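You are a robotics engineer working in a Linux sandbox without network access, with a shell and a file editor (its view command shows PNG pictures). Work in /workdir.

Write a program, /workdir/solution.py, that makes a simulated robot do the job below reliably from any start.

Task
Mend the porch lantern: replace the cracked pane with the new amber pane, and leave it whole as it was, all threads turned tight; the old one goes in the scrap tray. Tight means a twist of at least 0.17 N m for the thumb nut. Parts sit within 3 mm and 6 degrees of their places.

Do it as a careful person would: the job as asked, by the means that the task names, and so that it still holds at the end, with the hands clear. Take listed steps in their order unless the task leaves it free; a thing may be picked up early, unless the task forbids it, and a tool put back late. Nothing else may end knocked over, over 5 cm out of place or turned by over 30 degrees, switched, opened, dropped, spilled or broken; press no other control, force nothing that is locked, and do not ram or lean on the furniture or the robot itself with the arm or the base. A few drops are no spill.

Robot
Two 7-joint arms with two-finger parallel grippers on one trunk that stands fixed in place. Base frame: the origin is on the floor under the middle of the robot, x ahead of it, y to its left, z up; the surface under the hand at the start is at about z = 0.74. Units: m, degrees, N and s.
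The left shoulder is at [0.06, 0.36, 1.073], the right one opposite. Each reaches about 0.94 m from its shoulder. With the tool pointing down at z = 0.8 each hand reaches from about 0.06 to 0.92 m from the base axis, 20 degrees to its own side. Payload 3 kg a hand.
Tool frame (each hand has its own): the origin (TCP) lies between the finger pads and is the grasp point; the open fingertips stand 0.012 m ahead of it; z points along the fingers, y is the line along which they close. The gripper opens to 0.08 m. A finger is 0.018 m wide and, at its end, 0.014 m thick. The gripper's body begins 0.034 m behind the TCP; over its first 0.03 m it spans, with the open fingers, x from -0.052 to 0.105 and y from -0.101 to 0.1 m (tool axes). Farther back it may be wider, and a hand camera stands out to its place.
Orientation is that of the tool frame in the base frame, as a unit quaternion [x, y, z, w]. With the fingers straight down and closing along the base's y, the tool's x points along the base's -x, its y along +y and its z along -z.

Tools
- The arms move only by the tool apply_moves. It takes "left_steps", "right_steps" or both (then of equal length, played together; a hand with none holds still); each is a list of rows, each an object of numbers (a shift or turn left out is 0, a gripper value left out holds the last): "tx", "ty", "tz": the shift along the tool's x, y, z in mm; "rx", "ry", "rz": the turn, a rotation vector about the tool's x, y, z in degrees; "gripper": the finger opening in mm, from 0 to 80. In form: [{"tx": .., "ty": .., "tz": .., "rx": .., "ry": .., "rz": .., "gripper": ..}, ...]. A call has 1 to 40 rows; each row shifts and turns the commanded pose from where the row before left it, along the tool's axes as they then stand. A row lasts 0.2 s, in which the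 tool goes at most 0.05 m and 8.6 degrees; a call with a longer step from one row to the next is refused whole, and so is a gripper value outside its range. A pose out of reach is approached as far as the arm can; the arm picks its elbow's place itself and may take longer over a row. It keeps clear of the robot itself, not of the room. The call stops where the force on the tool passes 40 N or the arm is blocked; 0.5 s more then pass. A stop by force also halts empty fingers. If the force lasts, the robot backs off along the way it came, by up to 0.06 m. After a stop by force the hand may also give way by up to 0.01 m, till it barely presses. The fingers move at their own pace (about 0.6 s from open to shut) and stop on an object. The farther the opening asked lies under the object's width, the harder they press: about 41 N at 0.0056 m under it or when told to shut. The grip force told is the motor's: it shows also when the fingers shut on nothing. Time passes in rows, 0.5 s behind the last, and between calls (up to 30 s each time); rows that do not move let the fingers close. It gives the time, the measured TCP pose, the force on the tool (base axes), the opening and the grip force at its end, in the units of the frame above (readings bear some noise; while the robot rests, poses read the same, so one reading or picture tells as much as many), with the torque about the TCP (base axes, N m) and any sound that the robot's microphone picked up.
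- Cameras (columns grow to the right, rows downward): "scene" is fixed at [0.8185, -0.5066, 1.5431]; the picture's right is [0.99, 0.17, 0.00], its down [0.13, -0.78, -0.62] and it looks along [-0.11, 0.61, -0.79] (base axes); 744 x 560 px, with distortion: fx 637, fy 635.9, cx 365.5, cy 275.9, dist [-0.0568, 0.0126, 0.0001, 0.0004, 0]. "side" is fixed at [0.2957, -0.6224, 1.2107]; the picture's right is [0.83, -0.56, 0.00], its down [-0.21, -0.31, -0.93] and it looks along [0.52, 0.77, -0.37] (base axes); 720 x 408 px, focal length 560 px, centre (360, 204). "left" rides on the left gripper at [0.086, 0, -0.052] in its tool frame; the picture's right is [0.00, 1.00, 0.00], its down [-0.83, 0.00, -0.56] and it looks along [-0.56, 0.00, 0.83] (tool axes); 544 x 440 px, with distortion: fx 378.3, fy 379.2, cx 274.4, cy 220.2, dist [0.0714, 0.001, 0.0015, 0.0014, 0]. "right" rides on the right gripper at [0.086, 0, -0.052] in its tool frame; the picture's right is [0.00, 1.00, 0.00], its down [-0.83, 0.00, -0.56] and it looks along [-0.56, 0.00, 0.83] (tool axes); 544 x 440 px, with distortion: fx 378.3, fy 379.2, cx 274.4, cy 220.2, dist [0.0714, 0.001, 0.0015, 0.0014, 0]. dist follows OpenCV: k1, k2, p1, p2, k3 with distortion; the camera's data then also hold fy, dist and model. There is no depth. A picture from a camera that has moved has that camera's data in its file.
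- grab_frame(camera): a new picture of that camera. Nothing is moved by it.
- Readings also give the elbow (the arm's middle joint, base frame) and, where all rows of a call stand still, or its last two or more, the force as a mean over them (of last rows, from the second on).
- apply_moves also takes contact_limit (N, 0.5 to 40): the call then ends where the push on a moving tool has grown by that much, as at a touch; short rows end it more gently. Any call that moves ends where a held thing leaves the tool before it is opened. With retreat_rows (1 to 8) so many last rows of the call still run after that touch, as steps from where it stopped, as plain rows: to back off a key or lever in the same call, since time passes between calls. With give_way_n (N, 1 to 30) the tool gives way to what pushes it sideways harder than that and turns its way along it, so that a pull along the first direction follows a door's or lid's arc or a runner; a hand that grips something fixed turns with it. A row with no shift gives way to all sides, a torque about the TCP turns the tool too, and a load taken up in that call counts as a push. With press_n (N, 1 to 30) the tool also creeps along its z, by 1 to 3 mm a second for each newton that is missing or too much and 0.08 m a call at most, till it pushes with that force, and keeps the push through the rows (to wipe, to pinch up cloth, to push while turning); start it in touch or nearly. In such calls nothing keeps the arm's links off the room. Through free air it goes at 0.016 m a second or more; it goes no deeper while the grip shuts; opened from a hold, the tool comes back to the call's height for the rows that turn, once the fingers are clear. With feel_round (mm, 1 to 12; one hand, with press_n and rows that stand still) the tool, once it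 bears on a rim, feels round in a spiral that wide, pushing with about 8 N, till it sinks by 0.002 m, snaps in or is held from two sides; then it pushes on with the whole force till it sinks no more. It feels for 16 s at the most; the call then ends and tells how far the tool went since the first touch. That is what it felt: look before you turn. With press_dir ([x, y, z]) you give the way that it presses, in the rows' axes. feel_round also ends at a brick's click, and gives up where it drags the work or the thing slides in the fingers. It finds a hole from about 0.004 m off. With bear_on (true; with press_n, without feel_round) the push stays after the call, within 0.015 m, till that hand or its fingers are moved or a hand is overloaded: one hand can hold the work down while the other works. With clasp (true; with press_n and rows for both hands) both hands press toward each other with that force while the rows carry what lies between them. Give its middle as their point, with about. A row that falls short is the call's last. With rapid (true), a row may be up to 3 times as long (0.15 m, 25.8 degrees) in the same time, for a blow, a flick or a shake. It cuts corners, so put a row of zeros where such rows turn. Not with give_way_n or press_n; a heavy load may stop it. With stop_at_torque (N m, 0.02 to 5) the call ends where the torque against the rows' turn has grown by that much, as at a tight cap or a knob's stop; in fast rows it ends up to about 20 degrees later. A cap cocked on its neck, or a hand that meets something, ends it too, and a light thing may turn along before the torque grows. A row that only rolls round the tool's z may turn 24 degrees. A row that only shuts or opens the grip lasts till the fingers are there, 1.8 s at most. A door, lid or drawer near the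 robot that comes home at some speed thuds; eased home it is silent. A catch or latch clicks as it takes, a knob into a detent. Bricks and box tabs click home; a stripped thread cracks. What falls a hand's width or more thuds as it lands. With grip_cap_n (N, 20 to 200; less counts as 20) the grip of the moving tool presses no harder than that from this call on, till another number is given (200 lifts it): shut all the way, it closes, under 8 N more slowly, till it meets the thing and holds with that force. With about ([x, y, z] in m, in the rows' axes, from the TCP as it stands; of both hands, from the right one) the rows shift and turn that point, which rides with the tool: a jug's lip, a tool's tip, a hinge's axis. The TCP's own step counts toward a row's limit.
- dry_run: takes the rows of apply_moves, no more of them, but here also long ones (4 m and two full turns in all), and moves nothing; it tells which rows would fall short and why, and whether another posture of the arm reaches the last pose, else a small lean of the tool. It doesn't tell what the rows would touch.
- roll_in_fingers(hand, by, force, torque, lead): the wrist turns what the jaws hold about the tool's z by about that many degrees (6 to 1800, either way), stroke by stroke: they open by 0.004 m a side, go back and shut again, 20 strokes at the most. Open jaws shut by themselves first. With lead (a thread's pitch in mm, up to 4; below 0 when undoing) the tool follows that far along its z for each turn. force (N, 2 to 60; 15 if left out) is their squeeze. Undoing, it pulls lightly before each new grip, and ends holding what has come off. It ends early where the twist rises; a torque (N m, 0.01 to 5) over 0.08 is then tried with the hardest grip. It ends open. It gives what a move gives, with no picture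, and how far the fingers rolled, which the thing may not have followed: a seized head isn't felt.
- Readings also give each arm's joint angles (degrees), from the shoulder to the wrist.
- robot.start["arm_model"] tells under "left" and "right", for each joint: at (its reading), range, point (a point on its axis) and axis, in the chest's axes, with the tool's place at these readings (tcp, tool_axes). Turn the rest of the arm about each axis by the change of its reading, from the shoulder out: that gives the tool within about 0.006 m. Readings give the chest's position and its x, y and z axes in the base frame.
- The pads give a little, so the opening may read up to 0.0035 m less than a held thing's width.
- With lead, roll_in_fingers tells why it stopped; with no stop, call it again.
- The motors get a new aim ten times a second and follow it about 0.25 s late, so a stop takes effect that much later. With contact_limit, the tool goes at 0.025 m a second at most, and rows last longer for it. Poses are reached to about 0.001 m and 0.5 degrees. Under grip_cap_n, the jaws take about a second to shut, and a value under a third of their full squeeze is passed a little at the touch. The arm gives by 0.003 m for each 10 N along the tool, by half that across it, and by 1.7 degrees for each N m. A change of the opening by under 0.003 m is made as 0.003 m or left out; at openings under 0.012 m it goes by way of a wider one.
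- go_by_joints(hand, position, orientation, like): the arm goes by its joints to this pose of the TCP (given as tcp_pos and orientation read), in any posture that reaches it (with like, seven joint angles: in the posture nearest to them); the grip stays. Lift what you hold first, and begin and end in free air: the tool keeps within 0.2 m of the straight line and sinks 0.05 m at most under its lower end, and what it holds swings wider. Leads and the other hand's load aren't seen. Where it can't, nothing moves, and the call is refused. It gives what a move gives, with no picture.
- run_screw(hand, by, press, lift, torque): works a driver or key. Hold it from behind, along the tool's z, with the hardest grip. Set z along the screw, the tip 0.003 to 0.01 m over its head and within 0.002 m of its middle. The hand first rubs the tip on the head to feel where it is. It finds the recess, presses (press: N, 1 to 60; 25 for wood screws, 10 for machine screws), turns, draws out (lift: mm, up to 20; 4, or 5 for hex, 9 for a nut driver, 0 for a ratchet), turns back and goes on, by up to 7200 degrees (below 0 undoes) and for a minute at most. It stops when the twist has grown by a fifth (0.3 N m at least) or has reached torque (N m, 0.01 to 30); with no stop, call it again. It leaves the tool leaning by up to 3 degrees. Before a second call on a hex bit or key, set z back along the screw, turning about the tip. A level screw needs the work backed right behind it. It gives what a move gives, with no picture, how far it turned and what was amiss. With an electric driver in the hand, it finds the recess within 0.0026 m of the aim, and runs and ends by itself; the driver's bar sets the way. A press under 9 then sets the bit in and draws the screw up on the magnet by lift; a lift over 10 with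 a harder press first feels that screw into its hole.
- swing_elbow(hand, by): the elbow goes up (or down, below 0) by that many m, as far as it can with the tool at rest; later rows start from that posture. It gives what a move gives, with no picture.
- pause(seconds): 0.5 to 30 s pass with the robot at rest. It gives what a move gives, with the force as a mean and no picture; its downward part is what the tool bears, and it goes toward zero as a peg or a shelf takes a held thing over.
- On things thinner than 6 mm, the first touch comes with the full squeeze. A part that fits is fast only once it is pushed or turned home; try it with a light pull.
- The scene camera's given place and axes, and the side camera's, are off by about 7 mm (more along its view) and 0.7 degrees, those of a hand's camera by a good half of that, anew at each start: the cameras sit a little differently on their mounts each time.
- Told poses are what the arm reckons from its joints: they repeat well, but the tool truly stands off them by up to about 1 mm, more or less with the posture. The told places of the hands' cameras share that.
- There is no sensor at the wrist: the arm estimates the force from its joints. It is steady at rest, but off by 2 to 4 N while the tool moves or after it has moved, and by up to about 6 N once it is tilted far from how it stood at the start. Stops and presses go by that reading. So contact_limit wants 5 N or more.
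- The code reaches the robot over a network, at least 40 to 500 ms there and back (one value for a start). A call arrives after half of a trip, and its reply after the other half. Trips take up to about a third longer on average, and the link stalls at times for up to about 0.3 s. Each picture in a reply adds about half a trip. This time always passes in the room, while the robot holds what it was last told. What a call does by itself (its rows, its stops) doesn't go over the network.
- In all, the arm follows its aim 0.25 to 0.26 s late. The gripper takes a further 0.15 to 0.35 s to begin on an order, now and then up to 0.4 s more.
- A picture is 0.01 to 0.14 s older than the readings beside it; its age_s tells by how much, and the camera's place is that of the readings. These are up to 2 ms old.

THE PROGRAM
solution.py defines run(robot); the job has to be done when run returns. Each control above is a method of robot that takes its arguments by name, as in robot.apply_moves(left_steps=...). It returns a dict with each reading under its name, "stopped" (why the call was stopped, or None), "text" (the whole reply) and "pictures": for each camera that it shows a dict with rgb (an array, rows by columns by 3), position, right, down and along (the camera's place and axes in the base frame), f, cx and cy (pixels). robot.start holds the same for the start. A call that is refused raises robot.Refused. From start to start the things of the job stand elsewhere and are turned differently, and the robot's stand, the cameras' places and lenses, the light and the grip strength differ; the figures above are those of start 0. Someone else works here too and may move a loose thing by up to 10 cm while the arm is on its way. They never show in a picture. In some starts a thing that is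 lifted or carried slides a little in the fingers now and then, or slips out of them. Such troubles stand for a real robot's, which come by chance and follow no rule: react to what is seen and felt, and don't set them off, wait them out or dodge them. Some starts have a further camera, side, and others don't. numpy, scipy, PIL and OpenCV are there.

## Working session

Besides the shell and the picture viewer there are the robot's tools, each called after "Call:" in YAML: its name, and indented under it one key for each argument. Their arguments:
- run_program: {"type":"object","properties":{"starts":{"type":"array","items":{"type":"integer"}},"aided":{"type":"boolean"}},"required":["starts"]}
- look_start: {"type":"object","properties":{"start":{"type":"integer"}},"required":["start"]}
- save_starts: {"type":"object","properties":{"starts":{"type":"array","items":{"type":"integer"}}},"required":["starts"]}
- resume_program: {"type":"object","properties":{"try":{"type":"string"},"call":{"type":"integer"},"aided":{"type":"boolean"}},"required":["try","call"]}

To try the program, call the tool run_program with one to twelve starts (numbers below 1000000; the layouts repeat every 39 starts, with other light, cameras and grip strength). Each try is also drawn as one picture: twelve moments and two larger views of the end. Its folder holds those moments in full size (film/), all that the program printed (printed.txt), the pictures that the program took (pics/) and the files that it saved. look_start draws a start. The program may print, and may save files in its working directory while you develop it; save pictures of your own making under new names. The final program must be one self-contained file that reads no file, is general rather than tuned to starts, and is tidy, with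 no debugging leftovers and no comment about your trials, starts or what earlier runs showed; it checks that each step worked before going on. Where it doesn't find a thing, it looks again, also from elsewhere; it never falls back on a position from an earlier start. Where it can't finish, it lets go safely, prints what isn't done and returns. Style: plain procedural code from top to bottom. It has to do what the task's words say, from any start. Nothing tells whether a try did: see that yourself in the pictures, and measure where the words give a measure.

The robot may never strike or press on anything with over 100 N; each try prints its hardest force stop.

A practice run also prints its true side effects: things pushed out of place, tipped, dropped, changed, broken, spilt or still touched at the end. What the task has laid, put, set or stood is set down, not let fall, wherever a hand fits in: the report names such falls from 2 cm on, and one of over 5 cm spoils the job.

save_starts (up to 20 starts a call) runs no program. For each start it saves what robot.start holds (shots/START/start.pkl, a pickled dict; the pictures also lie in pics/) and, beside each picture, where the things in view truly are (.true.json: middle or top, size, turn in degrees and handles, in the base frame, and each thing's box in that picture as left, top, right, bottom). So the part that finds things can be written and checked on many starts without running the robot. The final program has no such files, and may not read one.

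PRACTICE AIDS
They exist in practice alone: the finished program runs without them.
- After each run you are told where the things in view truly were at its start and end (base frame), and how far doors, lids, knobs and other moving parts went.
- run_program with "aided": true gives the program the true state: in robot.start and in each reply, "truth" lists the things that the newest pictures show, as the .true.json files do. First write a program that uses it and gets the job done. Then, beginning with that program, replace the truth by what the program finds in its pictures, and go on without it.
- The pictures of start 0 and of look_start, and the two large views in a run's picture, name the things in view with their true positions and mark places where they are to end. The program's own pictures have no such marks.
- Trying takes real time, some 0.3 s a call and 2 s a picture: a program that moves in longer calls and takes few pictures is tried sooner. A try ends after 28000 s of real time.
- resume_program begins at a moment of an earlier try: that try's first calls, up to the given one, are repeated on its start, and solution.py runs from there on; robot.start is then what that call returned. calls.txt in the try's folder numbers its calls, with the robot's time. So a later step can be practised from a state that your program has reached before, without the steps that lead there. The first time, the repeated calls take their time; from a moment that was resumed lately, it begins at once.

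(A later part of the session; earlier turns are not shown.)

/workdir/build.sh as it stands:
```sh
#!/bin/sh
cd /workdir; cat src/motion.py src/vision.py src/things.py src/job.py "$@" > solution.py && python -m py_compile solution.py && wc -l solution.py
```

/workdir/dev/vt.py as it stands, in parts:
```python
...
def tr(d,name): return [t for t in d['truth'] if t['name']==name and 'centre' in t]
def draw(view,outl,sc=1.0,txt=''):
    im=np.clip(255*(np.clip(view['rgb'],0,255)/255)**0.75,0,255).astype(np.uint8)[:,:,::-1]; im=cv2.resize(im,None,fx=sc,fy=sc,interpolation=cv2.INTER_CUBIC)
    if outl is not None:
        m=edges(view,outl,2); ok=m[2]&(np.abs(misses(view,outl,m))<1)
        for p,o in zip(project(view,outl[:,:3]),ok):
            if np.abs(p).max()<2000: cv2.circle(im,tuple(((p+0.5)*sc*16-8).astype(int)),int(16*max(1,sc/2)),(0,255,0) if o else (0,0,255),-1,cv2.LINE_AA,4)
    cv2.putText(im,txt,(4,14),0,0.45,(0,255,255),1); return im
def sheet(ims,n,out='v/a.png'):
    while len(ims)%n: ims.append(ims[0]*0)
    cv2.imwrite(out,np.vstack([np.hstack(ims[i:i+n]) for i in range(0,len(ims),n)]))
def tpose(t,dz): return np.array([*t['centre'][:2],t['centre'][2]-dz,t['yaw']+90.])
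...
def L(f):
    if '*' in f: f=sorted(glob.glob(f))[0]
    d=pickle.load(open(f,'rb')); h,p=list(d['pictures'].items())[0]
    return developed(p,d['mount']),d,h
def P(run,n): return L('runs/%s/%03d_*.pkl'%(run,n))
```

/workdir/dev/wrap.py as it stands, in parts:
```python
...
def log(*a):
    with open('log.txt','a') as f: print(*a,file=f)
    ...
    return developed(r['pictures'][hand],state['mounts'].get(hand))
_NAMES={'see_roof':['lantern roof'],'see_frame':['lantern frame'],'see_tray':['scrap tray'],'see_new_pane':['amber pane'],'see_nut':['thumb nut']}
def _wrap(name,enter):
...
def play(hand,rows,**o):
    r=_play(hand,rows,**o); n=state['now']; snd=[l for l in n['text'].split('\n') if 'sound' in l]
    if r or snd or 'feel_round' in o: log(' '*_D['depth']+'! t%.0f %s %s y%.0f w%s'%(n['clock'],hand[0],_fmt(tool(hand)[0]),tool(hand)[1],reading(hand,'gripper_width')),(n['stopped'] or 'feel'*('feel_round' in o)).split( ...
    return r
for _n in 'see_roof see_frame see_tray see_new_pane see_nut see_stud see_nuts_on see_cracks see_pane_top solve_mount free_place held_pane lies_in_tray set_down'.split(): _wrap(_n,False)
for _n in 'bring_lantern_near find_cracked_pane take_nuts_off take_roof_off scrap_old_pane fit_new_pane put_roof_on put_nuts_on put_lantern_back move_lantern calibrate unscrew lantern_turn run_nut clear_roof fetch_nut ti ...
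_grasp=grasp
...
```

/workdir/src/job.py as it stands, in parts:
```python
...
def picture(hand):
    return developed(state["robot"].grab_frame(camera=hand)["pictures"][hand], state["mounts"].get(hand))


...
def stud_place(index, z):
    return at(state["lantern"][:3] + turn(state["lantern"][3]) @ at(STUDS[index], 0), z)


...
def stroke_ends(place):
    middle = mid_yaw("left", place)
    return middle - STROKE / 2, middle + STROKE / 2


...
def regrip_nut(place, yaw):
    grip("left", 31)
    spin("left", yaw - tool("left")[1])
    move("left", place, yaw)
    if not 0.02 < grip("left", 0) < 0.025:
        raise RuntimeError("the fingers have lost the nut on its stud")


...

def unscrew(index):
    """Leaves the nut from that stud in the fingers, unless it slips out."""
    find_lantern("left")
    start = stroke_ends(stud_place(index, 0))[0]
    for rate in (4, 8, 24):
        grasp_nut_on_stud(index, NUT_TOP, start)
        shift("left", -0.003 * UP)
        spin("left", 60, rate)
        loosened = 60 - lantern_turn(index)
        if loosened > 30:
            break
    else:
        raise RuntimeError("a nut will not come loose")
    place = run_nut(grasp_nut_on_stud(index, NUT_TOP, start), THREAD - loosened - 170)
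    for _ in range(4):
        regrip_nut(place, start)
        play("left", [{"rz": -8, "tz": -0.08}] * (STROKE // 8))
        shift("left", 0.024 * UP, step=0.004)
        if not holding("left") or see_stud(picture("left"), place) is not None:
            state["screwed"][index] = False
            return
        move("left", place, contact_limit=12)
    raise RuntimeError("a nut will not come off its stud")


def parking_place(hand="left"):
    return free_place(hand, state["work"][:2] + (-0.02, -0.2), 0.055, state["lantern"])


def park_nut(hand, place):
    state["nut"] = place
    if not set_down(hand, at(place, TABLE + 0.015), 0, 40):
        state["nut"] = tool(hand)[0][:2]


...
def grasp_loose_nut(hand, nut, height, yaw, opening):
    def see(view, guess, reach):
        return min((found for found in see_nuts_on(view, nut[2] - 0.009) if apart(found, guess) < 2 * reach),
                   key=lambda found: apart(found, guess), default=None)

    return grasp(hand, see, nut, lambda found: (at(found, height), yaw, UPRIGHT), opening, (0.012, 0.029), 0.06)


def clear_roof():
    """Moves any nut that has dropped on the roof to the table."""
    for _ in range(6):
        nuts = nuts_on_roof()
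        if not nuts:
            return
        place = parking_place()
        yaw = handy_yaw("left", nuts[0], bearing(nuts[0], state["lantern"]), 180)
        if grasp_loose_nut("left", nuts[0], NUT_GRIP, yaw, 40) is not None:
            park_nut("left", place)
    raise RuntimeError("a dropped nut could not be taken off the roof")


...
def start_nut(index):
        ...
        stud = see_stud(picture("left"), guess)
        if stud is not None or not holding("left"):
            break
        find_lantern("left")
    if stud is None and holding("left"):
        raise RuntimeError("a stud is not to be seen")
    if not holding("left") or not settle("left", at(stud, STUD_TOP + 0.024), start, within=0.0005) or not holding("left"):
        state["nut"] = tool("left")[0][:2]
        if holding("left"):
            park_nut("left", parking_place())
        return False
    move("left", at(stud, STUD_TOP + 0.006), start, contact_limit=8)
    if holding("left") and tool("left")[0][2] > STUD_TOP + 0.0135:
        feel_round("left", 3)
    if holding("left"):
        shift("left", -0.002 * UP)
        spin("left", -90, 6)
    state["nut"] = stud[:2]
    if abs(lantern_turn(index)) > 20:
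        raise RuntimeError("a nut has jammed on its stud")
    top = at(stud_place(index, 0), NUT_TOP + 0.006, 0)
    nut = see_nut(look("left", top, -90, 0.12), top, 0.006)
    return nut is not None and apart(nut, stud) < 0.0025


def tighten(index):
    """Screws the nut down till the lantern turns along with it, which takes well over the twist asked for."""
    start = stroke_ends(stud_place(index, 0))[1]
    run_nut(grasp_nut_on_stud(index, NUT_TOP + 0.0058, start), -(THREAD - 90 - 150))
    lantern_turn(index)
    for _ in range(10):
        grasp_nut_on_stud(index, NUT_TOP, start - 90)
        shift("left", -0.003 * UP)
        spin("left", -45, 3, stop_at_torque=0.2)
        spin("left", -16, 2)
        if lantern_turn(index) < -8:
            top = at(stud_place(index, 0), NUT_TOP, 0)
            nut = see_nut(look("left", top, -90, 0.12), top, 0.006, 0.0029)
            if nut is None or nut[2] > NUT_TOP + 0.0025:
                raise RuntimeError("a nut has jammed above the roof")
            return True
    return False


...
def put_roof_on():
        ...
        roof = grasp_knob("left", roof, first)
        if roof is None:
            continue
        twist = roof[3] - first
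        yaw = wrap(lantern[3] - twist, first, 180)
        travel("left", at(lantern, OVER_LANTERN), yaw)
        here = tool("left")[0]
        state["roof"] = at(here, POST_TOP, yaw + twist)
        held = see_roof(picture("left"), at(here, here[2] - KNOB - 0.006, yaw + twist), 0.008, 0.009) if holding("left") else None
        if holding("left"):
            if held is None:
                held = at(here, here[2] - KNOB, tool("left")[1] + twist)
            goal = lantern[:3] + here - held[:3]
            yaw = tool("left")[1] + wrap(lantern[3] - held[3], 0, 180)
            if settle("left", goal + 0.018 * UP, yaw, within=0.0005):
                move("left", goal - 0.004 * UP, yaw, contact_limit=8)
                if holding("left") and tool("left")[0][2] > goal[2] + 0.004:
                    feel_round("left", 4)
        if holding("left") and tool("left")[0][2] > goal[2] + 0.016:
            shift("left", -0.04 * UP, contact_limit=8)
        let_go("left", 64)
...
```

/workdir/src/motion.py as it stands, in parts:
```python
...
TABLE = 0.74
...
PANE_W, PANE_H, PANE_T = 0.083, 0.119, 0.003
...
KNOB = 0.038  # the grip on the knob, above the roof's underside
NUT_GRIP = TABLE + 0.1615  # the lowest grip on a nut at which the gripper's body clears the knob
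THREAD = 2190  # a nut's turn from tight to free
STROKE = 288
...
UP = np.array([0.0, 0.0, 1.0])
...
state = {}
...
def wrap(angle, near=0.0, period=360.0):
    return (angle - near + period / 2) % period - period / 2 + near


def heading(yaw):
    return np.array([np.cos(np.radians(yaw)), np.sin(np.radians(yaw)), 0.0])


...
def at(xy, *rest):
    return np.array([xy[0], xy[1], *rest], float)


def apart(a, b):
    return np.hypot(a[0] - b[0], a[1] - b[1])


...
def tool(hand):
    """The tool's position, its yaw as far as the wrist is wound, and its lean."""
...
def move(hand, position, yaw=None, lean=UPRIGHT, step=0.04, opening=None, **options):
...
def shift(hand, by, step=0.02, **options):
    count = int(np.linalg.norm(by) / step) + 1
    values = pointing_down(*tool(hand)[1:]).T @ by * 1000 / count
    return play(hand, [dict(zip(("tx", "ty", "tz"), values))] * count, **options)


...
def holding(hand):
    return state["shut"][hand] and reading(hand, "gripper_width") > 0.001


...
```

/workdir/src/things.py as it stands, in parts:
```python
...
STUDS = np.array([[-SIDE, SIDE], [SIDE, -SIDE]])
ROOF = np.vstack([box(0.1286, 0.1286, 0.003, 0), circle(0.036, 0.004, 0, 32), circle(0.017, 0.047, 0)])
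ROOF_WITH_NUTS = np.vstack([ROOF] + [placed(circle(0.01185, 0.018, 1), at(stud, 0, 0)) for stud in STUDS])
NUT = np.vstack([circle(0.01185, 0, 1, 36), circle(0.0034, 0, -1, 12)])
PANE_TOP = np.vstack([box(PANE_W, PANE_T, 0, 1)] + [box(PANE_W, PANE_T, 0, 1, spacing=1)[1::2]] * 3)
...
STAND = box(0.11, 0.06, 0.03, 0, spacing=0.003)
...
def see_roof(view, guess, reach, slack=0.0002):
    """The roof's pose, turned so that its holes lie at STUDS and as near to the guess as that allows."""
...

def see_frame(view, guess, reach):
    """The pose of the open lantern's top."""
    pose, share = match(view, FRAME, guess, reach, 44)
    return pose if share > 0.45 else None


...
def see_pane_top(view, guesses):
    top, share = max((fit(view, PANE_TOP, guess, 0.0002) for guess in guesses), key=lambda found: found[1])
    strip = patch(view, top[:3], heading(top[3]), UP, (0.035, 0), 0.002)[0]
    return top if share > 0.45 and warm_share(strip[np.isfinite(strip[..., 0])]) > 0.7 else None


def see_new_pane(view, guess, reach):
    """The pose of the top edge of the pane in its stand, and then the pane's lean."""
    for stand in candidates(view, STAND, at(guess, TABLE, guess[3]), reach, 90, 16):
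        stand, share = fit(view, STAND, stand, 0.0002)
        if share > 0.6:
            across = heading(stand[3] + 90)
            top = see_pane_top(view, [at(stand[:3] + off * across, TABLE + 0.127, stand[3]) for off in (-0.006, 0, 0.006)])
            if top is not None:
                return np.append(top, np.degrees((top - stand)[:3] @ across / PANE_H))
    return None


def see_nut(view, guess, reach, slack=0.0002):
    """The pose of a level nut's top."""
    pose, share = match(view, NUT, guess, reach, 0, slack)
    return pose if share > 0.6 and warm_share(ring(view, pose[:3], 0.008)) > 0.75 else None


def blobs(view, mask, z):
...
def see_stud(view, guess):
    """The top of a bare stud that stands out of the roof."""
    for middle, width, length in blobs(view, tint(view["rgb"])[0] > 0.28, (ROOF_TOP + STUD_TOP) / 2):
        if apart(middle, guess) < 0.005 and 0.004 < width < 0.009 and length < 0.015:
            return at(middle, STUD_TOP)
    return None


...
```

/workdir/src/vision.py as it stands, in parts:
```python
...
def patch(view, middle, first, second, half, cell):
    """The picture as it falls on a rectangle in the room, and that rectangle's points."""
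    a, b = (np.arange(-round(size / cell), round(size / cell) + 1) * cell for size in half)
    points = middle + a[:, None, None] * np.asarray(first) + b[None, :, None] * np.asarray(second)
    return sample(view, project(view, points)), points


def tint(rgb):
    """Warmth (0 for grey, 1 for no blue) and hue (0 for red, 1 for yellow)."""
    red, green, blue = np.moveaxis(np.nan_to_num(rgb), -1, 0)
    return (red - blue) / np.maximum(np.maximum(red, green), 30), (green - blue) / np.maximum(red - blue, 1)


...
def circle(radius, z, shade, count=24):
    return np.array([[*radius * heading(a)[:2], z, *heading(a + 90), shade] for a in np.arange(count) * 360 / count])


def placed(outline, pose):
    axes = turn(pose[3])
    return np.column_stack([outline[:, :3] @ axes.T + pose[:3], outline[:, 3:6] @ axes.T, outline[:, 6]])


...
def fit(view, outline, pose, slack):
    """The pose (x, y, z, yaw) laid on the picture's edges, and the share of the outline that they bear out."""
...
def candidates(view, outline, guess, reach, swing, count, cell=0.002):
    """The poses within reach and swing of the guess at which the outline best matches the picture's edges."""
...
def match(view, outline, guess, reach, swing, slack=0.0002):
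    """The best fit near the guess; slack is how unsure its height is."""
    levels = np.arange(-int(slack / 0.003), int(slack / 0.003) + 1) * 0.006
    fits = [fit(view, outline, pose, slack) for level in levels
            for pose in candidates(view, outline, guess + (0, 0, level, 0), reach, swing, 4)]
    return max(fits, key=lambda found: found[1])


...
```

View /workdir/v/a.png

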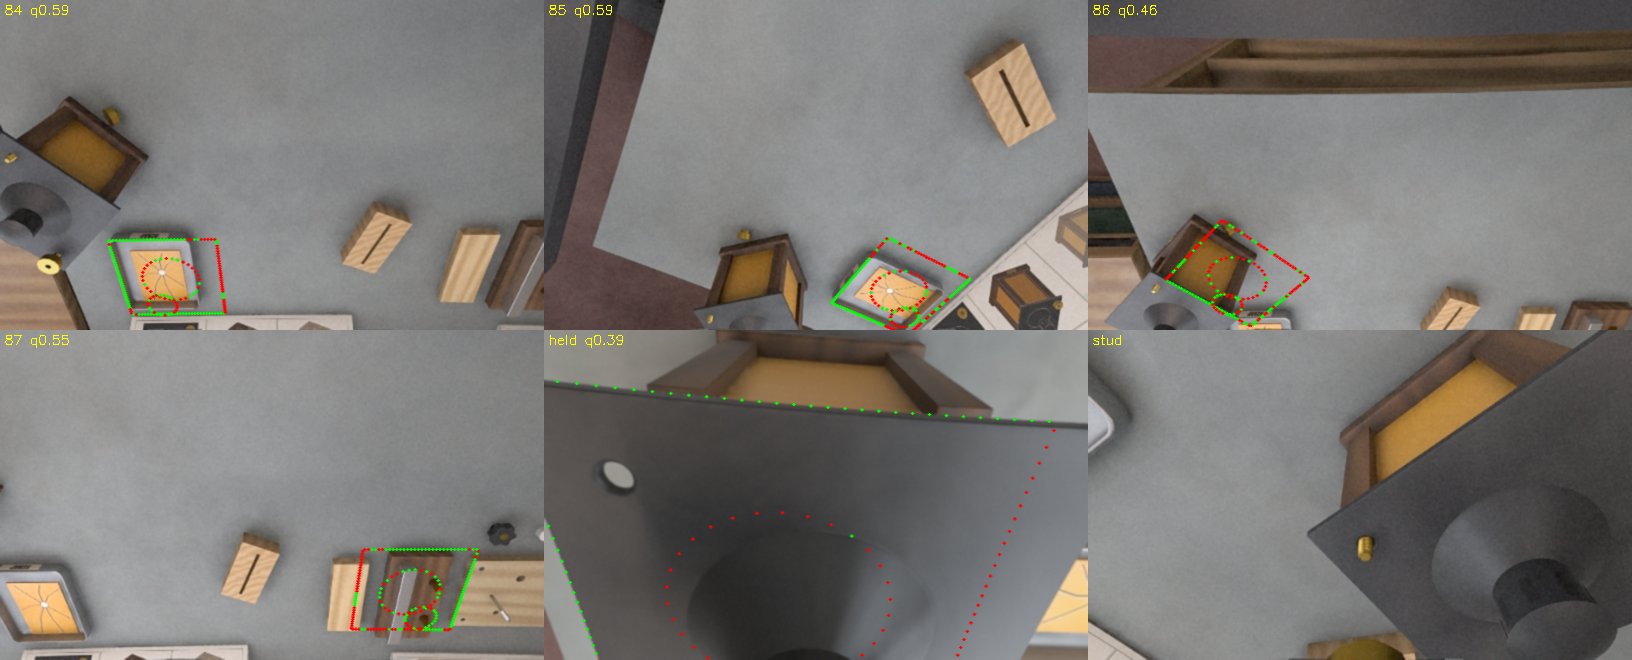

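```bash
cd /workdir && grep -A12 '> put_roof_on' runs/016_start*/log.txt | grep -v put_roof | cut -c10-170 | grep -E 'see_|!|grasp' | head -50
cat > /tmp/a.py <<'E'
exec(open('dev/vt.py').read())
ims=[]
HR=np.vstack([ROOF]+[placed(circle(0.0045,0.004,0,12),at(s,0,0)) for s in STUDS])
for f in sorted(glob.glob('runs/016_*/*put_roof_on.pkl')):
    v,d,h=L(f); here=np.array(d['left_tcp_pos']); T=tpose(tr(d,'lantern roof')[0],0.027); T[3]=wrap(T[3],0,180)
    g=at(here,here[2]-KNOB,T[3])
    pose,q=fit(v,HR,g,0.002)
    pose2,q2=fit(v,HR,pose,0.002)
    print(f,(pose-g)*[1e3,1e3,1e3,1],q,(pose2-g)*[1e3,1e3,1e3,1],q2,(T-g)*[1e3,1e3,1e3,1])
    ims.append(draw(v,placed(HR,pose2),1.4,'held q%.2f'%q2))
sheet(ims,2)
E
python /tmp/a.py
```

```text
start0/log.txt- see_roof #63 [0.4783 0.2665 0.7401 2.4] q0.78 T:roof d[0.3, 0.5] z0.767 y-87 t0
start0/log.txt- see_frame #64 [0.5086 0.0165 0.8779 2.4] q0.92 T:frame d[0.6, 0.5] z0.815 y-87 t0
start0/log.txt- see_roof #65 [0.4780 0.2668 0.7403 2.4] q0.93 T:roof d[0.0, 0.8] z0.767 y-87 t0
start0/log.txt- grasp ok t648 [0.4783 0.2664 0.7783] w0.0328
start0/log.txt- see_roof #66 None q0.39
start0/log.txt- ! t665 l [0.5081 0.0165 0.9270] y-83 w0.0328 the force on the tool changed by as much as was aske
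start0/log.txt- ! t683 l [0.5082 0.0169 0.9151] y-84 w0.0328 feel
start0/log.txt- see_roof #67 [0.5082 0.0174 0.8784 0.2464] q0.91 T:roof d[0.2, 0.4] z0.905 y-90 t0
start0/log.txt- see_stud #68 [0.4625 0.0634 0.8910]
start0/log.txt- see_stud #69 [0.5547 -0.0283 0.8910]
start0/log.txt- see_roof #70 [0.5083 0.0175 0.8782 0.1371] q0.93 T:roof d[0.3, 0.5] z0.905 y-90 t0
start1/log.txt- see_roof #65 [0.4266 0.2655 0.7401 4.9] q0.90 T:roof d[-1.4, 0.5] z0.767 y-85 t0
start1/log.txt- see_frame #66 [0.4532 0.0139 0.8779 4.1] q0.94 T:frame d[-0.8, -0.1] z0.815 y-86 t0
start1/log.txt- see_roof #67 [0.4274 0.2654 0.7405 4.9] q0.95 T:roof d[-0.6, 0.4] z0.767 y-85 t0
start1/log.txt- grasp ok t671 [0.4271 0.2655 0.7785] w0.033
start1/log.txt- see_roof #68 None q0.53
start1/log.txt- ! t681 l [0.4531 0.0140 0.9163] y-85 w0.033 the force on the tool changed by as much as was aske
start1/log.txt- see_roof #69 [0.4523 0.0139 0.8782 3.7] q0.95 T:roof d[-0.7, 0.9] z0.905 y-86 t0
start1/log.txt- see_stud #70 [0.4042 0.0574 0.8910]
start1/log.txt- see_stud #71 [0.5025 -0.0283 0.8910]
start1/log.txt- see_roof #72 [0.4522 0.0138 0.8781 3.7] q0.93 T:roof d[-0.8, 0.8] z0.905 y-86 t0
start2/log.txt- see_roof #67 [0.5279 0.1996 0.7401 -0.0651] q0.79 T:roof d[-0.1, -0.4] z0.767 y-90 t0
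start2/log.txt- see_frame #68 [0.5593 -0.0502 0.8779 -0.4825] q0.89 T:frame d[0.3, -0.2] z0.815 y-90 t0
start2/log.txt- see_roof #69 [0.5282 0.1998 0.7402 -0.0212] q0.92 T:roof d[0.2, -0.2] z0.767 y-90 t0
start2/log.txt- grasp ok t580 [0.5277 0.2003 0.7780] w0.0327
start2/log.txt- see_roof #70 [0.5605 -0.0497 0.9221 -0.1950] q0.62 T:roof d[0.5, 0.3] z0.949 y-90 t0
start2/log.txt- ! t588 l [0.5593 -0.0503 0.9158] y-83 w0.0327 the force on the tool changed by as much as was aske
start2/log.txt- see_roof #71 [0.5592 -0.0507 0.8781 -0.2176] q0.95 T:roof d[0.2, 0.3] z0.905 y-90 t0
start2/log.txt- see_stud #72 [0.5135 -0.0036 0.8910]
start2/log.txt- see_stud #73 [0.6054 -0.0958 0.8910]
start2/log.txt- see_roof #74 [0.5592 -0.0506 0.8781 -0.2469] q0.95 T:roof d[0.2, 0.4] z0.905 y-90 t0
start3/log.txt- see_roof #65 [0.4276 0.2656 0.7401 3.6] q0.78 T:roof d[-0.4, 1.6] z0.767 y-87 t0
start3/log.txt- see_frame #66 [0.4527 0.0131 0.8780 2.9] q0.91 T:frame d[-1.3, 0.1] z0.815 y-87 t0
start3/log.txt- see_roof #67 [0.4276 0.2634 0.7405 3.6] q0.79 T:roof d[-0.4, -0.6] z0.767 y-87 t0
start3/log.txt- grasp ok t582 [0.4271 0.2637 0.7787] w0.033
start3/log.txt- see_roof #68 None q0.60
start3/log.txt- ! t590 l [0.4526 0.0129 0.9164] y-85 w0.033 the force on the tool changed by as much as was aske
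start3/log.txt- see_roof #69 [0.4518 0.0131 0.8779 2.7] q0.93 T:roof d[-1.2, 0.1] z0.905 y-87 t0
start3/log.txt- see_stud #70 [0.4044 0.0573 0.8910]
start3/log.txt- see_stud #71 [0.5006 -0.0301 0.8910]
start3/log.txt- see_roof #72 [0.4523 0.0130 0.8780 2.7] q0.92 T:roof d[-0.7, 0.0] z0.905 y-87 t0
runs/016_start0/066_put_roof_on.pkl [0.42 0.56 0.2  0.42] 0.38461538461538464 [ 0.32  0.87  0.19 -0.1 ] 0.48878205128205127 [-0.1 -0.8 -0.4  0. ]
runs/016_start1/068_put_roof_on.pkl [-0.36  0.27 -0.19 -0.06] 0.5448717948717949 [-0.25  0.79  0.28 -0.54] 0.657051282051282 [ 0.4 -0.4 -0.3  0. ]
runs/016_start2/070_put_roof_on.pkl [ 0.45  0.18  0.35 -0.2 ] 0.625 [ 0.45  0.18  0.35 -0.2 ] 0.625 [-0.1 -0.1  0.3  0. ]
runs/016_start3/068_put_roof_on.pkl [-0.35  0.5   0.24  0.19] 0.5448717948717949 [-0.47  0.88  0.25 -0.21] 0.6650641025641025 [0.3 0.7 0.  0. ]
```

View /workdir/v/a.png

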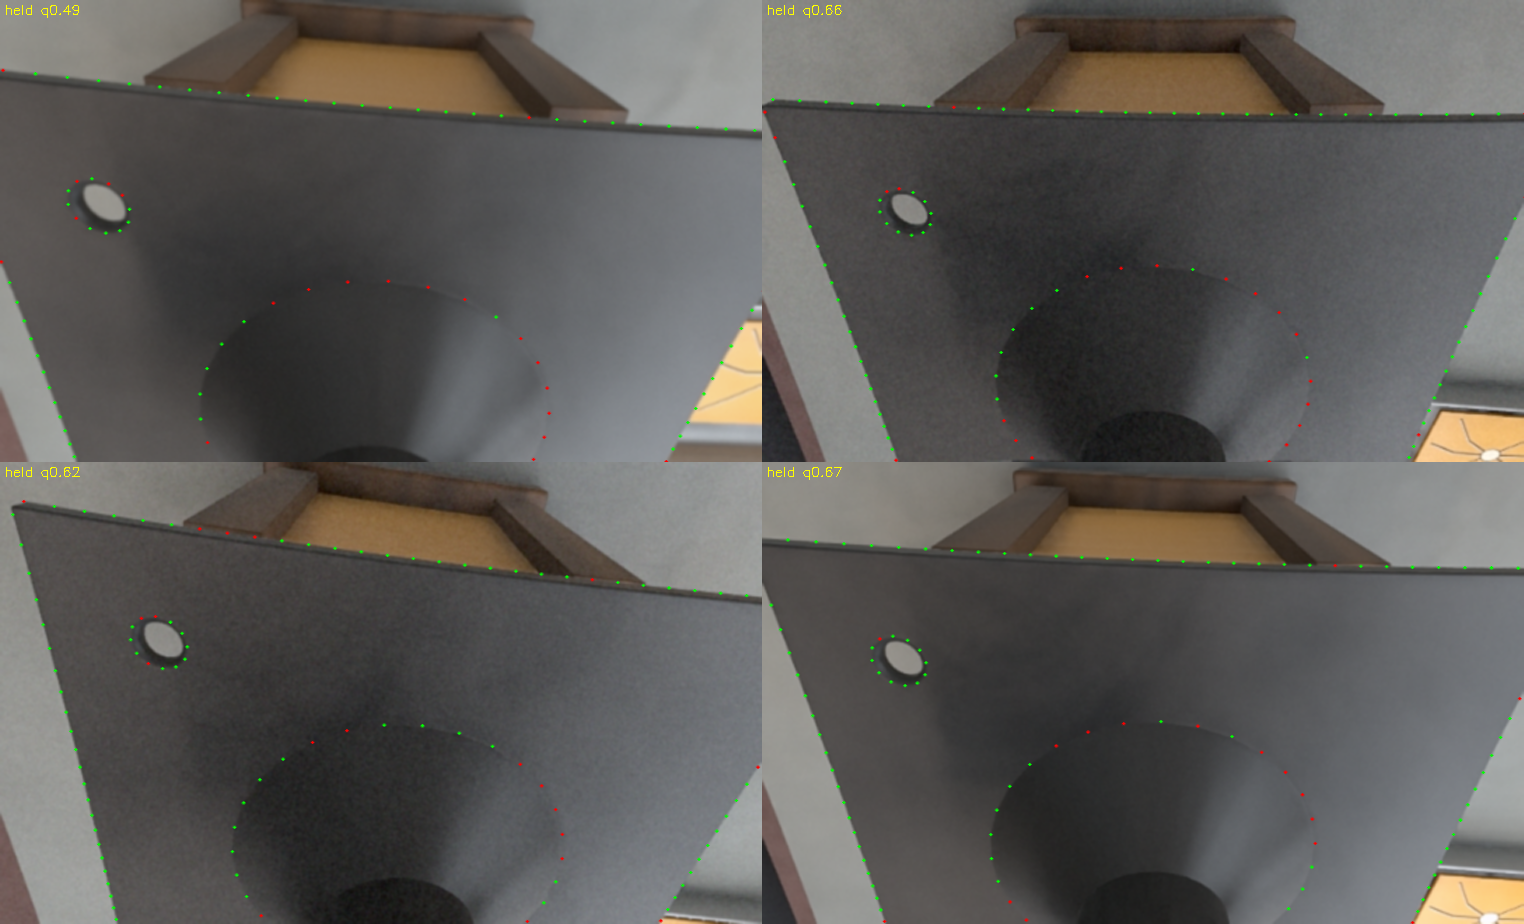

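```bash
cd /workdir && for s in 1 2 3; do echo == $s; sed -n '1,/> put_roof_on/p' runs/016_start$s/log.txt | grep -vE 'lantern_turn t|see_pane_top|^ *set_down' | cut -c1-130 | sed 's/the force on the tool changed.*/F/; s/ z0\.[0-9]* / /' | awk 'NR<8 || /scrap_old/{p=1} NR==8{p=0} p || /!|MISS|None/'; done
```

```text
== 1
> bring_lantern_near t0
 see_roof #1 None q0.49
 see_roof #2 [0.6774 0.0490 0.8743 0.2899] q0.89 T:roof d[-0.6, 4.0] y-90 t0
 see_roof #3 [0.6778 0.0468 0.8747 0.2219] q0.90 T:roof d[-0.2, 1.8] y-90 t0
 > calibrate t16 left
  see_roof #4 [0.6775 0.0471 0.8745 0.1995] q0.87 T:roof d[-0.5, 2.1] y-90 t0
  solve_mount #10 ([0.0002 0.0007 -0.0033 -0.3410 -0.5295 0.2032],[0.6775 0.0454 0.8780 -0.1535])
  ! t297 l [0.4377 -0.1849 0.7561] y-0 w0.0231 F
  ! t453 l [0.4417 -0.2552 0.7560] y0 w0.0228 F
  ! t491 l [0.4280 0.2654 0.7792] y-0 w0.033 F
> scrap_old_pane t497
 see_tray #48 [0.7059 -0.1909 0.7399 -0.7928] q0.55 T:tray d[-2.1, -0.9] y-90 t0
 see_frame #49 [0.4543 0.0132 0.8779 4.1] q0.87 T:frame d[-1.7, -0.8] y-85 t0
 see_cracks #50 0.09056
 see_frame #51 [0.4549 0.0121 0.8778 4.0] q0.83 T:frame d[-1.1, -1.9] y-85 t0
 grasp ok t519 [0.4082 0.0091 0.8586] w0.0026
 see_tray #52 [0.7058 -0.1908 0.7397 -0.6887] q0.68 T:tray d[-2.2, -0.8] y-90 t0
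 held_pane #53 [-0.0000 0.0014 0.1214]
 > lay_in_tray t528 right [0.7058 -0.1908 0.7397 -0.6887] 0.1214
  ! t534 r [0.7418 -0.1903 0.8603] y90 w0.002 F
 lies_in_tray #54 True
> fit_new_pane t557
 see_frame #55 [0.4539 0.0136 0.8780 4.3] q0.81 T:frame d[-0.1, 0.6] y-86 t0
 > take_new_pane t563
  see_new_pane #56 None
  see_new_pane #57 [0.6315 0.1660 0.8670 -22.4 -3.1] T:pane d[-2.5, -3.0] y-22 t3
  see_new_pane #58 [0.6321 0.1657 0.8670 -22.6 -3.0] T:pane d[-1.9, -3.3] y-22 t3
  see_new_pane #59 [0.6322 0.1658 0.8670 -22.6 -3.0] T:pane d[-1.8, -3.2] y-22 t3
  grasp ok t582 [0.6326 0.1667 0.8430] w0.0026
 take_new_pane #59 [0.0001 0.0003 0.0950]
 held_pane #60 [-0.0002 -0.0002 0.0950]
 > lower_into_slots t589 [-0.0002 -0.0002 0.0950]
  see_frame #61 [0.4537 0.0140 0.8780 4.1] q0.78 T:frame d[-0.3, 1.0] y-86 t0
  see_frame #62 [0.4538 0.0141 0.8781 4.2] q0.74 T:frame d[-0.2, 1.1] y-86 t0
 lower_into_slots #62 True
 see_frame #63 [0.4536 0.0140 0.8780 4.1] q0.92 T:frame d[-0.4, 0.0] y-86 t0
 see_cracks #64 0
> put_roof_on t649
== 2
> bring_lantern_near t0
 see_roof #1 None q0.41
 see_roof #2 [0.7775 -0.0513 0.8737 0.0488] q0.92 T:roof d[-0.5, 3.7] y-90 t0
 see_roof #3 [0.7748 -0.0507 0.8782 0.1654] q0.86 T:roof d[-3.2, 4.3] y-90 t0
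 > calibrate t15 right
  see_roof #4 [0.7795 -0.0551 0.8753 -0.3189] q0.77 T:roof d[1.5, -0.1] y-90 t0
  solve_mount #10 ([0.0017 0.0022 -0.0025 0.3476 -0.1625 -0.3392],[0.7790 -0.0543 0.8780 -0.1382])
   ! t170 l [0.5143 -0.0030 0.9016] y-160 w0.0217 the torque grew by the amount asked; the commanded p
  ! t263 l [0.5402 -0.2503 0.7558] y-0 w0.0217 F
  ! t398 l [0.4833 -0.3004 0.7557] y-0 w0.0232 F
  ! t431 l [0.5288 0.2000 0.7773] y0 w0.0327 F
> scrap_old_pane t436
 see_tray #48 [0.8083 -0.2887 0.7401 -0.1766] q0.55 T:tray d[0.3, 1.3] y-90 t0
 see_frame #49 [0.5598 -0.0495 0.8781 -0.0533] q0.89 T:frame d[0.8, 0.5] y-90 t0
 see_cracks #50 0.1207
 see_frame #51 [0.5601 -0.0500 0.8781 -0.0465] q0.87 T:frame d[1.1, 0.0] y-90 t0
 grasp ok t458 [0.5139 -0.0488 0.8592] w0.0023
 see_tray #52 [0.8093 -0.2903 0.7400 -0.1099] q0.80 T:tray d[1.3, -0.3] y-90 t0
 held_pane #53 [0.0007 -0.0010 0.1010]
 > lay_in_tray t466 right [0.8093 -0.2903 0.7400 -0.1099] 0.101
  ! t472 r [0.8504 -0.2903 0.8420] y90 w0.0023 F
 lies_in_tray #54 True
> fit_new_pane t491
 see_frame #55 [0.5595 -0.0507 0.8779 -0.1278] q0.80 T:frame d[0.5, -0.7] y-90 t0
 > take_new_pane t497
  see_new_pane #56 None
  see_new_pane #57 [0.7657 0.2229 0.8670 -0.1477 -4.8] T:pane d[93.7, 117.9] y5 t3
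  see_new_pane #58 None
  see_new_pane #59 [0.6729 0.1032 0.8670 4.5 -2.9] T:pane d[0.9, -1.8] y5 t3
  see_new_pane #60 [0.6733 0.1025 0.8670 4.7 -3.1] T:pane d[1.3, -2.5] y5 t3
  see_new_pane #61 [0.6731 0.1023 0.8670 4.4 -3.0] T:pane d[1.1, -2.7] y5 t3
  grasp ok t518 [0.6730 0.1043 0.8430] w0.0027
 take_new_pane #61 [0.0000 -0.0006 0.0949]
 held_pane #62 [-0.0002 0.0004 0.0949]
 > lower_into_slots t525 [-0.0002 0.0004 0.0949]
  see_frame #63 [0.5599 -0.0501 0.8781 -0.2191] q0.74 T:frame d[0.9, -0.1] y-90 t0
  see_frame #64 [0.5595 -0.0501 0.8783 -0.1995] q0.77 T:frame d[0.5, -0.1] y-90 t0
 lower_into_slots #64 True
 see_frame #65 [0.5593 -0.0501 0.8782 -0.5086] q0.88 T:frame d[0.3, -0.1] y-90 t0
 see_cracks #66 0
> put_roof_on t558
== 3
> bring_lantern_near t0
 see_roof #1 None q0.44
 see_roof #2 [0.6761 0.0454 0.8768 0.0782] q0.90 T:roof d[-1.9, 0.4] y-90 t0
 see_roof #3 [0.6760 0.0454 0.8771 0.0032] q0.92 T:roof d[-2.0, 0.4] y-90 t0
 > calibrate t15 left
  see_roof #4 [0.6758 0.0456 0.8770 0.0005] q0.92 T:roof d[-2.2, 0.6] y-90 t0
  solve_mount #10 ([-0.0010 0.0019 -0.0000 0.1244 -0.0726 0.1045],[0.6770 0.0442 0.8780 -0.0632])
  ! t261 l [0.4372 -0.1846 0.7563] y-0 w0.0216 F
   ! t324 l [0.5032 -0.0299 0.9025] y12 w0.0229 the torque grew by the amount asked; the commanded p
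  ! t405 l [0.4507 -0.2539 0.7556] y-0 w0.0231 F
  ! t440 l [0.4264 0.2642 0.7779] y-0 w0.0328 F
> scrap_old_pane t445
 see_tray #48 [0.7077 -0.1904 0.7399 -0.7525] q0.59 T:tray d[-0.3, -0.4] y-90 t0
 see_frame #49 [0.4546 0.0130 0.8780 2.5] q0.91 T:frame d[-1.4, -1.0] y-87 t0
 see_cracks #50 0.1141
 see_frame #51 [0.4550 0.0115 0.8780 2.4] q0.94 T:frame d[-1.0, -2.5] y-87 t0
 grasp ok t464 [0.4084 0.0092 0.8583] w0.0024
 see_tray #52 [0.7068 -0.1911 0.7398 -0.6770] q0.81 T:tray d[-1.2, -1.1] y-90 t0
 held_pane #53 [-0.0007 0.0010 0.1010]
 > lay_in_tray t473 right [0.7068 -0.1911 0.7398 -0.6770] 0.101
  ! t478 r [0.7489 -0.1916 0.8414] y89 w0.0024 F
 lies_in_tray #54 True
> fit_new_pane t498
 see_frame #55 [0.4526 0.0128 0.8779 2.8] q0.76 T:frame d[-1.4, -0.2] y-87 t0
 > take_new_pane t504
  see_new_pane #56 None
  see_new_pane #57 [0.7209 0.1728 0.8670 35.0 -3.0] T:pane d[-1.1, -2.2] y35 t3
  see_new_pane #58 [0.7225 0.1721 0.8670 35.1 -2.9] T:pane d[0.5, -2.9] y35 t3
  see_new_pane #59 [0.7227 0.1717 0.8670 34.8 -3.0] T:pane d[0.7, -3.3] y35 t3
  grasp ok t523 [0.7217 0.1732 0.8423] w0.0024
 take_new_pane #59 [0.0000 -0.0004 0.0942]
 held_pane #60 [0.0000 -0.0007 0.1142]
 > lower_into_slots t531 [0.0000 -0.0007 0.1142]
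  see_frame #61 [0.4530 0.0134 0.8780 2.6] q0.77 T:frame d[-1.0, 0.4] y-87 t0
  see_frame #62 [0.4527 0.0134 0.8780 2.8] q0.71 T:frame d[-1.3, 0.4] y-87 t0
 lower_into_slots #62 True
 see_frame #63 [0.4522 0.0131 0.8780 2.7] q0.89 T:frame d[-1.8, 0.1] y-87 t0
 see_cracks #64 0
> put_roof_on t563
```

```bash
cd /workdir && cat > /tmp/a.py <<'E'
exec(open('dev/vt.py').read())
ims=[]
for n in (52,53,54):
    v,d,h=P('016_start1',n); print(n,[(t['name'],t['centre'],t['yaw'],t['tilt']) for t in d['truth'] if 'centre' in t and t['name'] in('scrap tray','cracked pane')])
    if n>52: ims.append(draw(v,None,1,str(n)))
v,d,h=P('016_start2',57); g=np.array([0.7657,0.2229,0.867,-0.15])
ims.append(draw(v,np.vstack([placed(PANE_TOP,g),placed(STAND,at(g,TABLE,g[3])+(0,0.01,0,0))]),1,'57'))
sheet(ims,3)
E
python /tmp/a.py; grep -n "right" runs/016_start1/calls.txt | sed -n '38,75p' | cut -c1-200
```

```text
52 [('cracked pane', [0.707, -0.19, 0.98], -91.0, 1), ('scrap tray', [0.708, -0.19, 0.752], -90.0, 0)]
53 [('cracked pane', [0.707, -0.19, 0.98], -91.0, 1), ('scrap tray', [0.708, -0.19, 0.752], -90.0, 0)]
54 [('cracked pane', [0.725, -0.19, 0.745], -90.0, 90), ('scrap tray', [0.708, -0.19, 0.752], -90.0, 0)]
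```

View /workdir/v/a.png

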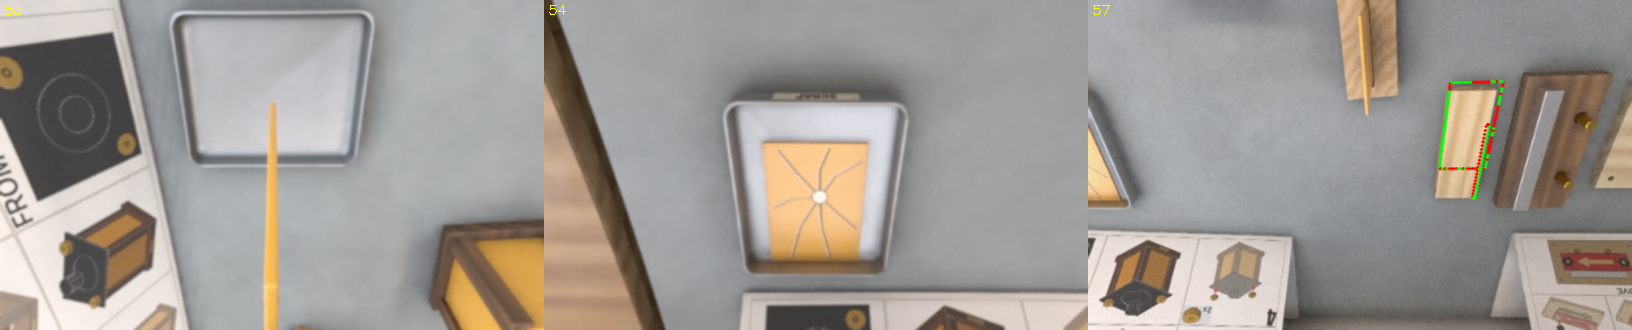

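```bash
cd /workdir && cat > /tmp/a.py <<'E'
exec(open('dev/vt.py').read())
import re
for run in sorted(glob.glob('runs/016_*')):
    for l in open(run+'/log.txt'):
        m=re.match(r'\s*see_new_pane #(\d+) \[(.*?)\]',l)
        if m:
            v,d,h=P(run[5:],int(m[1])); top=np.array(m[2].split(),float)
            out=[]
            for dz in (0,0.01,0.03):
                s=patch(v,top[:3]-dz*UP,heading(top[3]),UP,(0.035,0),0.002)[0]; s=s[np.isfinite(s[...,0])]
                w,hue=tint(s); out+=[np.median(w),np.median(hue)]
            print(run,m[1],np.round(out,2))
E
python /tmp/a.py
```

```text
runs/016_start0 56 [0.46 0.55 0.76 0.52 0.77 0.51]
runs/016_start0 57 [0.65 0.55 0.65 0.55 0.66 0.55]
runs/016_start1 57 [0.54 0.53 0.54 0.53 0.56 0.52]
runs/016_start1 58 [0.56 0.53 0.68 0.54 0.66 0.53]
runs/016_start1 59 [0.49 0.49 0.51 0.49 0.58 0.5 ]
runs/016_start2 57 [0.41 0.52 0.4  0.54 0.42 0.54]
runs/016_start2 59 [0.56 0.55 0.77 0.51 0.76 0.5 ]
runs/016_start2 60 [0.56 0.52 0.57 0.52 0.6  0.52]
runs/016_start2 61 [0.53 0.49 0.53 0.5  0.56 0.51]
runs/016_start3 57 [0.43 0.53 0.76 0.51 0.75 0.51]
runs/016_start3 58 [0.53 0.53 0.74 0.5  0.73 0.5 ]
runs/016_start3 59 [0.65 0.55 0.62 0.55 0.63 0.54]
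```

```bash
cd /workdir && python - <<'E'
import re
t=open('src/things.py').read()
old=t[t.index('def see_new_pane'):t.index('def see_nut(')]
new='''def see_new_pane(view, guess, reach):
    """The pose of the top edge of the pane in its stand, and then the pane's lean."""
    best, warmest = None, 0.0
    for stand in candidates(view, STAND, at(guess, TABLE, guess[3]), reach, 90, 16):
        stand, share = fit(view, STAND, stand, 0.0002)
        across = heading(stand[3] + 90)
        guesses = [at(stand[:3] + off * across, TABLE + 0.127, stand[3]) for off in (-0.006, 0, 0.006)]
        top = see_pane_top(view, guesses) if share > 0.6 else None
        if top is not None:
            lean = np.degrees((top - stand)[:3] @ across / PANE_H)
            face = patch(view, top[:3] - 0.02 * UP, heading(top[3]), UP, (0.035, 0), 0.002)[0]
            warmth = share + np.median(tint(face)[0])
            if abs(lean) < 4.5 and warmth > warmest:
                best, warmest = np.append(top, lean), warmth
    return best


'''
t=t.replace(old,new)
t=t.replace('''def see_frame(''','''def see_held_roof(view, guess):
    """The pose of the roof in the fingers, which may have slid down from the guess."""
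    fits = [fit(view, ROOF_WITH_HOLES, guess - (0, 0, slide, 0), 0.002) for slide in np.arange(5) * 0.002]
    pose, share = fit(view, ROOF_WITH_HOLES, max(fits, key=lambda found: found[1])[0], 0.002)
    return pose if share > 0.42 else None


def see_frame(''')
t=t.replace('''NUT = np.vstack''','''ROOF_WITH_HOLES = np.vstack([ROOF] + [placed(circle(0.0045, 0.004, 0, 12), at(stud, 0, 0)) for stud in STUDS])
NUT = np.vstack''')
open('src/things.py','w').write(t)

j=open('src/job.py').read()
old=j[j.index('    for _ in range(4):\n        regrip_nut(place, start)'):j.index('def parking_place')]
new='''    lift_nut_off(place)
    state["screwed"][index] = False


'''
j=j.replace(old,new)
j=j.replace('''def unscrew(index):''','''def lift_nut_off(place):
    """Turns the gripped nut off the last of its thread and lifts it till the stud shows bare."""
    for _ in range(4):
        regrip_nut(place, stroke_ends(place)[0])
        play("left", [{"rz": -8, "tz": -0.08}] * (STROKE // 8))
        shift("left", 0.024 * UP, step=0.004)
        if not holding("left") or see_stud(picture("left"), place) is not None:
            return
        move("left", place, contact_limit=12)
    raise RuntimeError("a nut will not come off its stud")


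def unscrew(index):''')
j=j.replace('''        if grasp_loose_nut("left", nuts[0], NUT_GRIP, yaw, 40) is not None:
            park_nut("left", place)
''','''        nut = grasp_loose_nut("left", nuts[0], NUT_GRIP, yaw, 40)
        if nut is not None:
            stud = min((stud_place(index, NUT_GRIP + 0.002) for index in (0, 1)), key=lambda top: apart(top, nut))
            if apart(stud, nut) < 0.011:
                lift_nut_off(stud)
            park_nut("left", place)
''')
j=j.replace('''    return nut is not None and apart(nut, stud) < 0.0025''','''    return nut is not None and apart(nut, top) < 0.004''')
j=j.replace('''        held = see_roof(picture("left"), at(here, here[2] - KNOB - 0.006, yaw + twist), 0.008, 0.009) if holding("left") else None
        if holding("left"):
            if held is None:
                held = at(here, here[2] - KNOB, tool("left")[1] + twist)
''','''        if holding("left"):
            gripped = at(here, here[2] - KNOB, tool("left")[1] + twist)
            held = see_held_roof(picture("left"), gripped)
            held = gripped if held is None else held
''')
j=j.replace("-(THREAD - 90 - 150)","-(THREAD - 90 - 120)")
open('src/job.py','w').write(j)
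w=open('dev/wrap.py').read()
w=w.replace("'see_roof see_frame","'see_held_roof see_roof see_frame").replace("_NAMES={","_NAMES={'see_held_roof':['lantern roof'],").replace("lantern_turn run_nut","lantern_turn lift_nut_off run_nut")
open('dev/wrap.py','w').write(w)
E
./build.sh dev/wrap.py; cat > dev/lg.sh <<'E'
#!/bin/sh
# condensed log: only stops, misses, None, step headers
for f in "$@"; do echo "== $f"; grep -E '^>|!|MISS|None|False|held_pane|regrip|clear_roof|tip_nut|lantern_turn #.* -?[0-9]{2,}\.' runs/$f/log.txt | sed 's/the force on the tool changed.*/F/; s/the torque grew.*/TQ/' | cut -c1-110; done
E
chmod +x dev/lg.sh
```

```text
1285 solution.py
```

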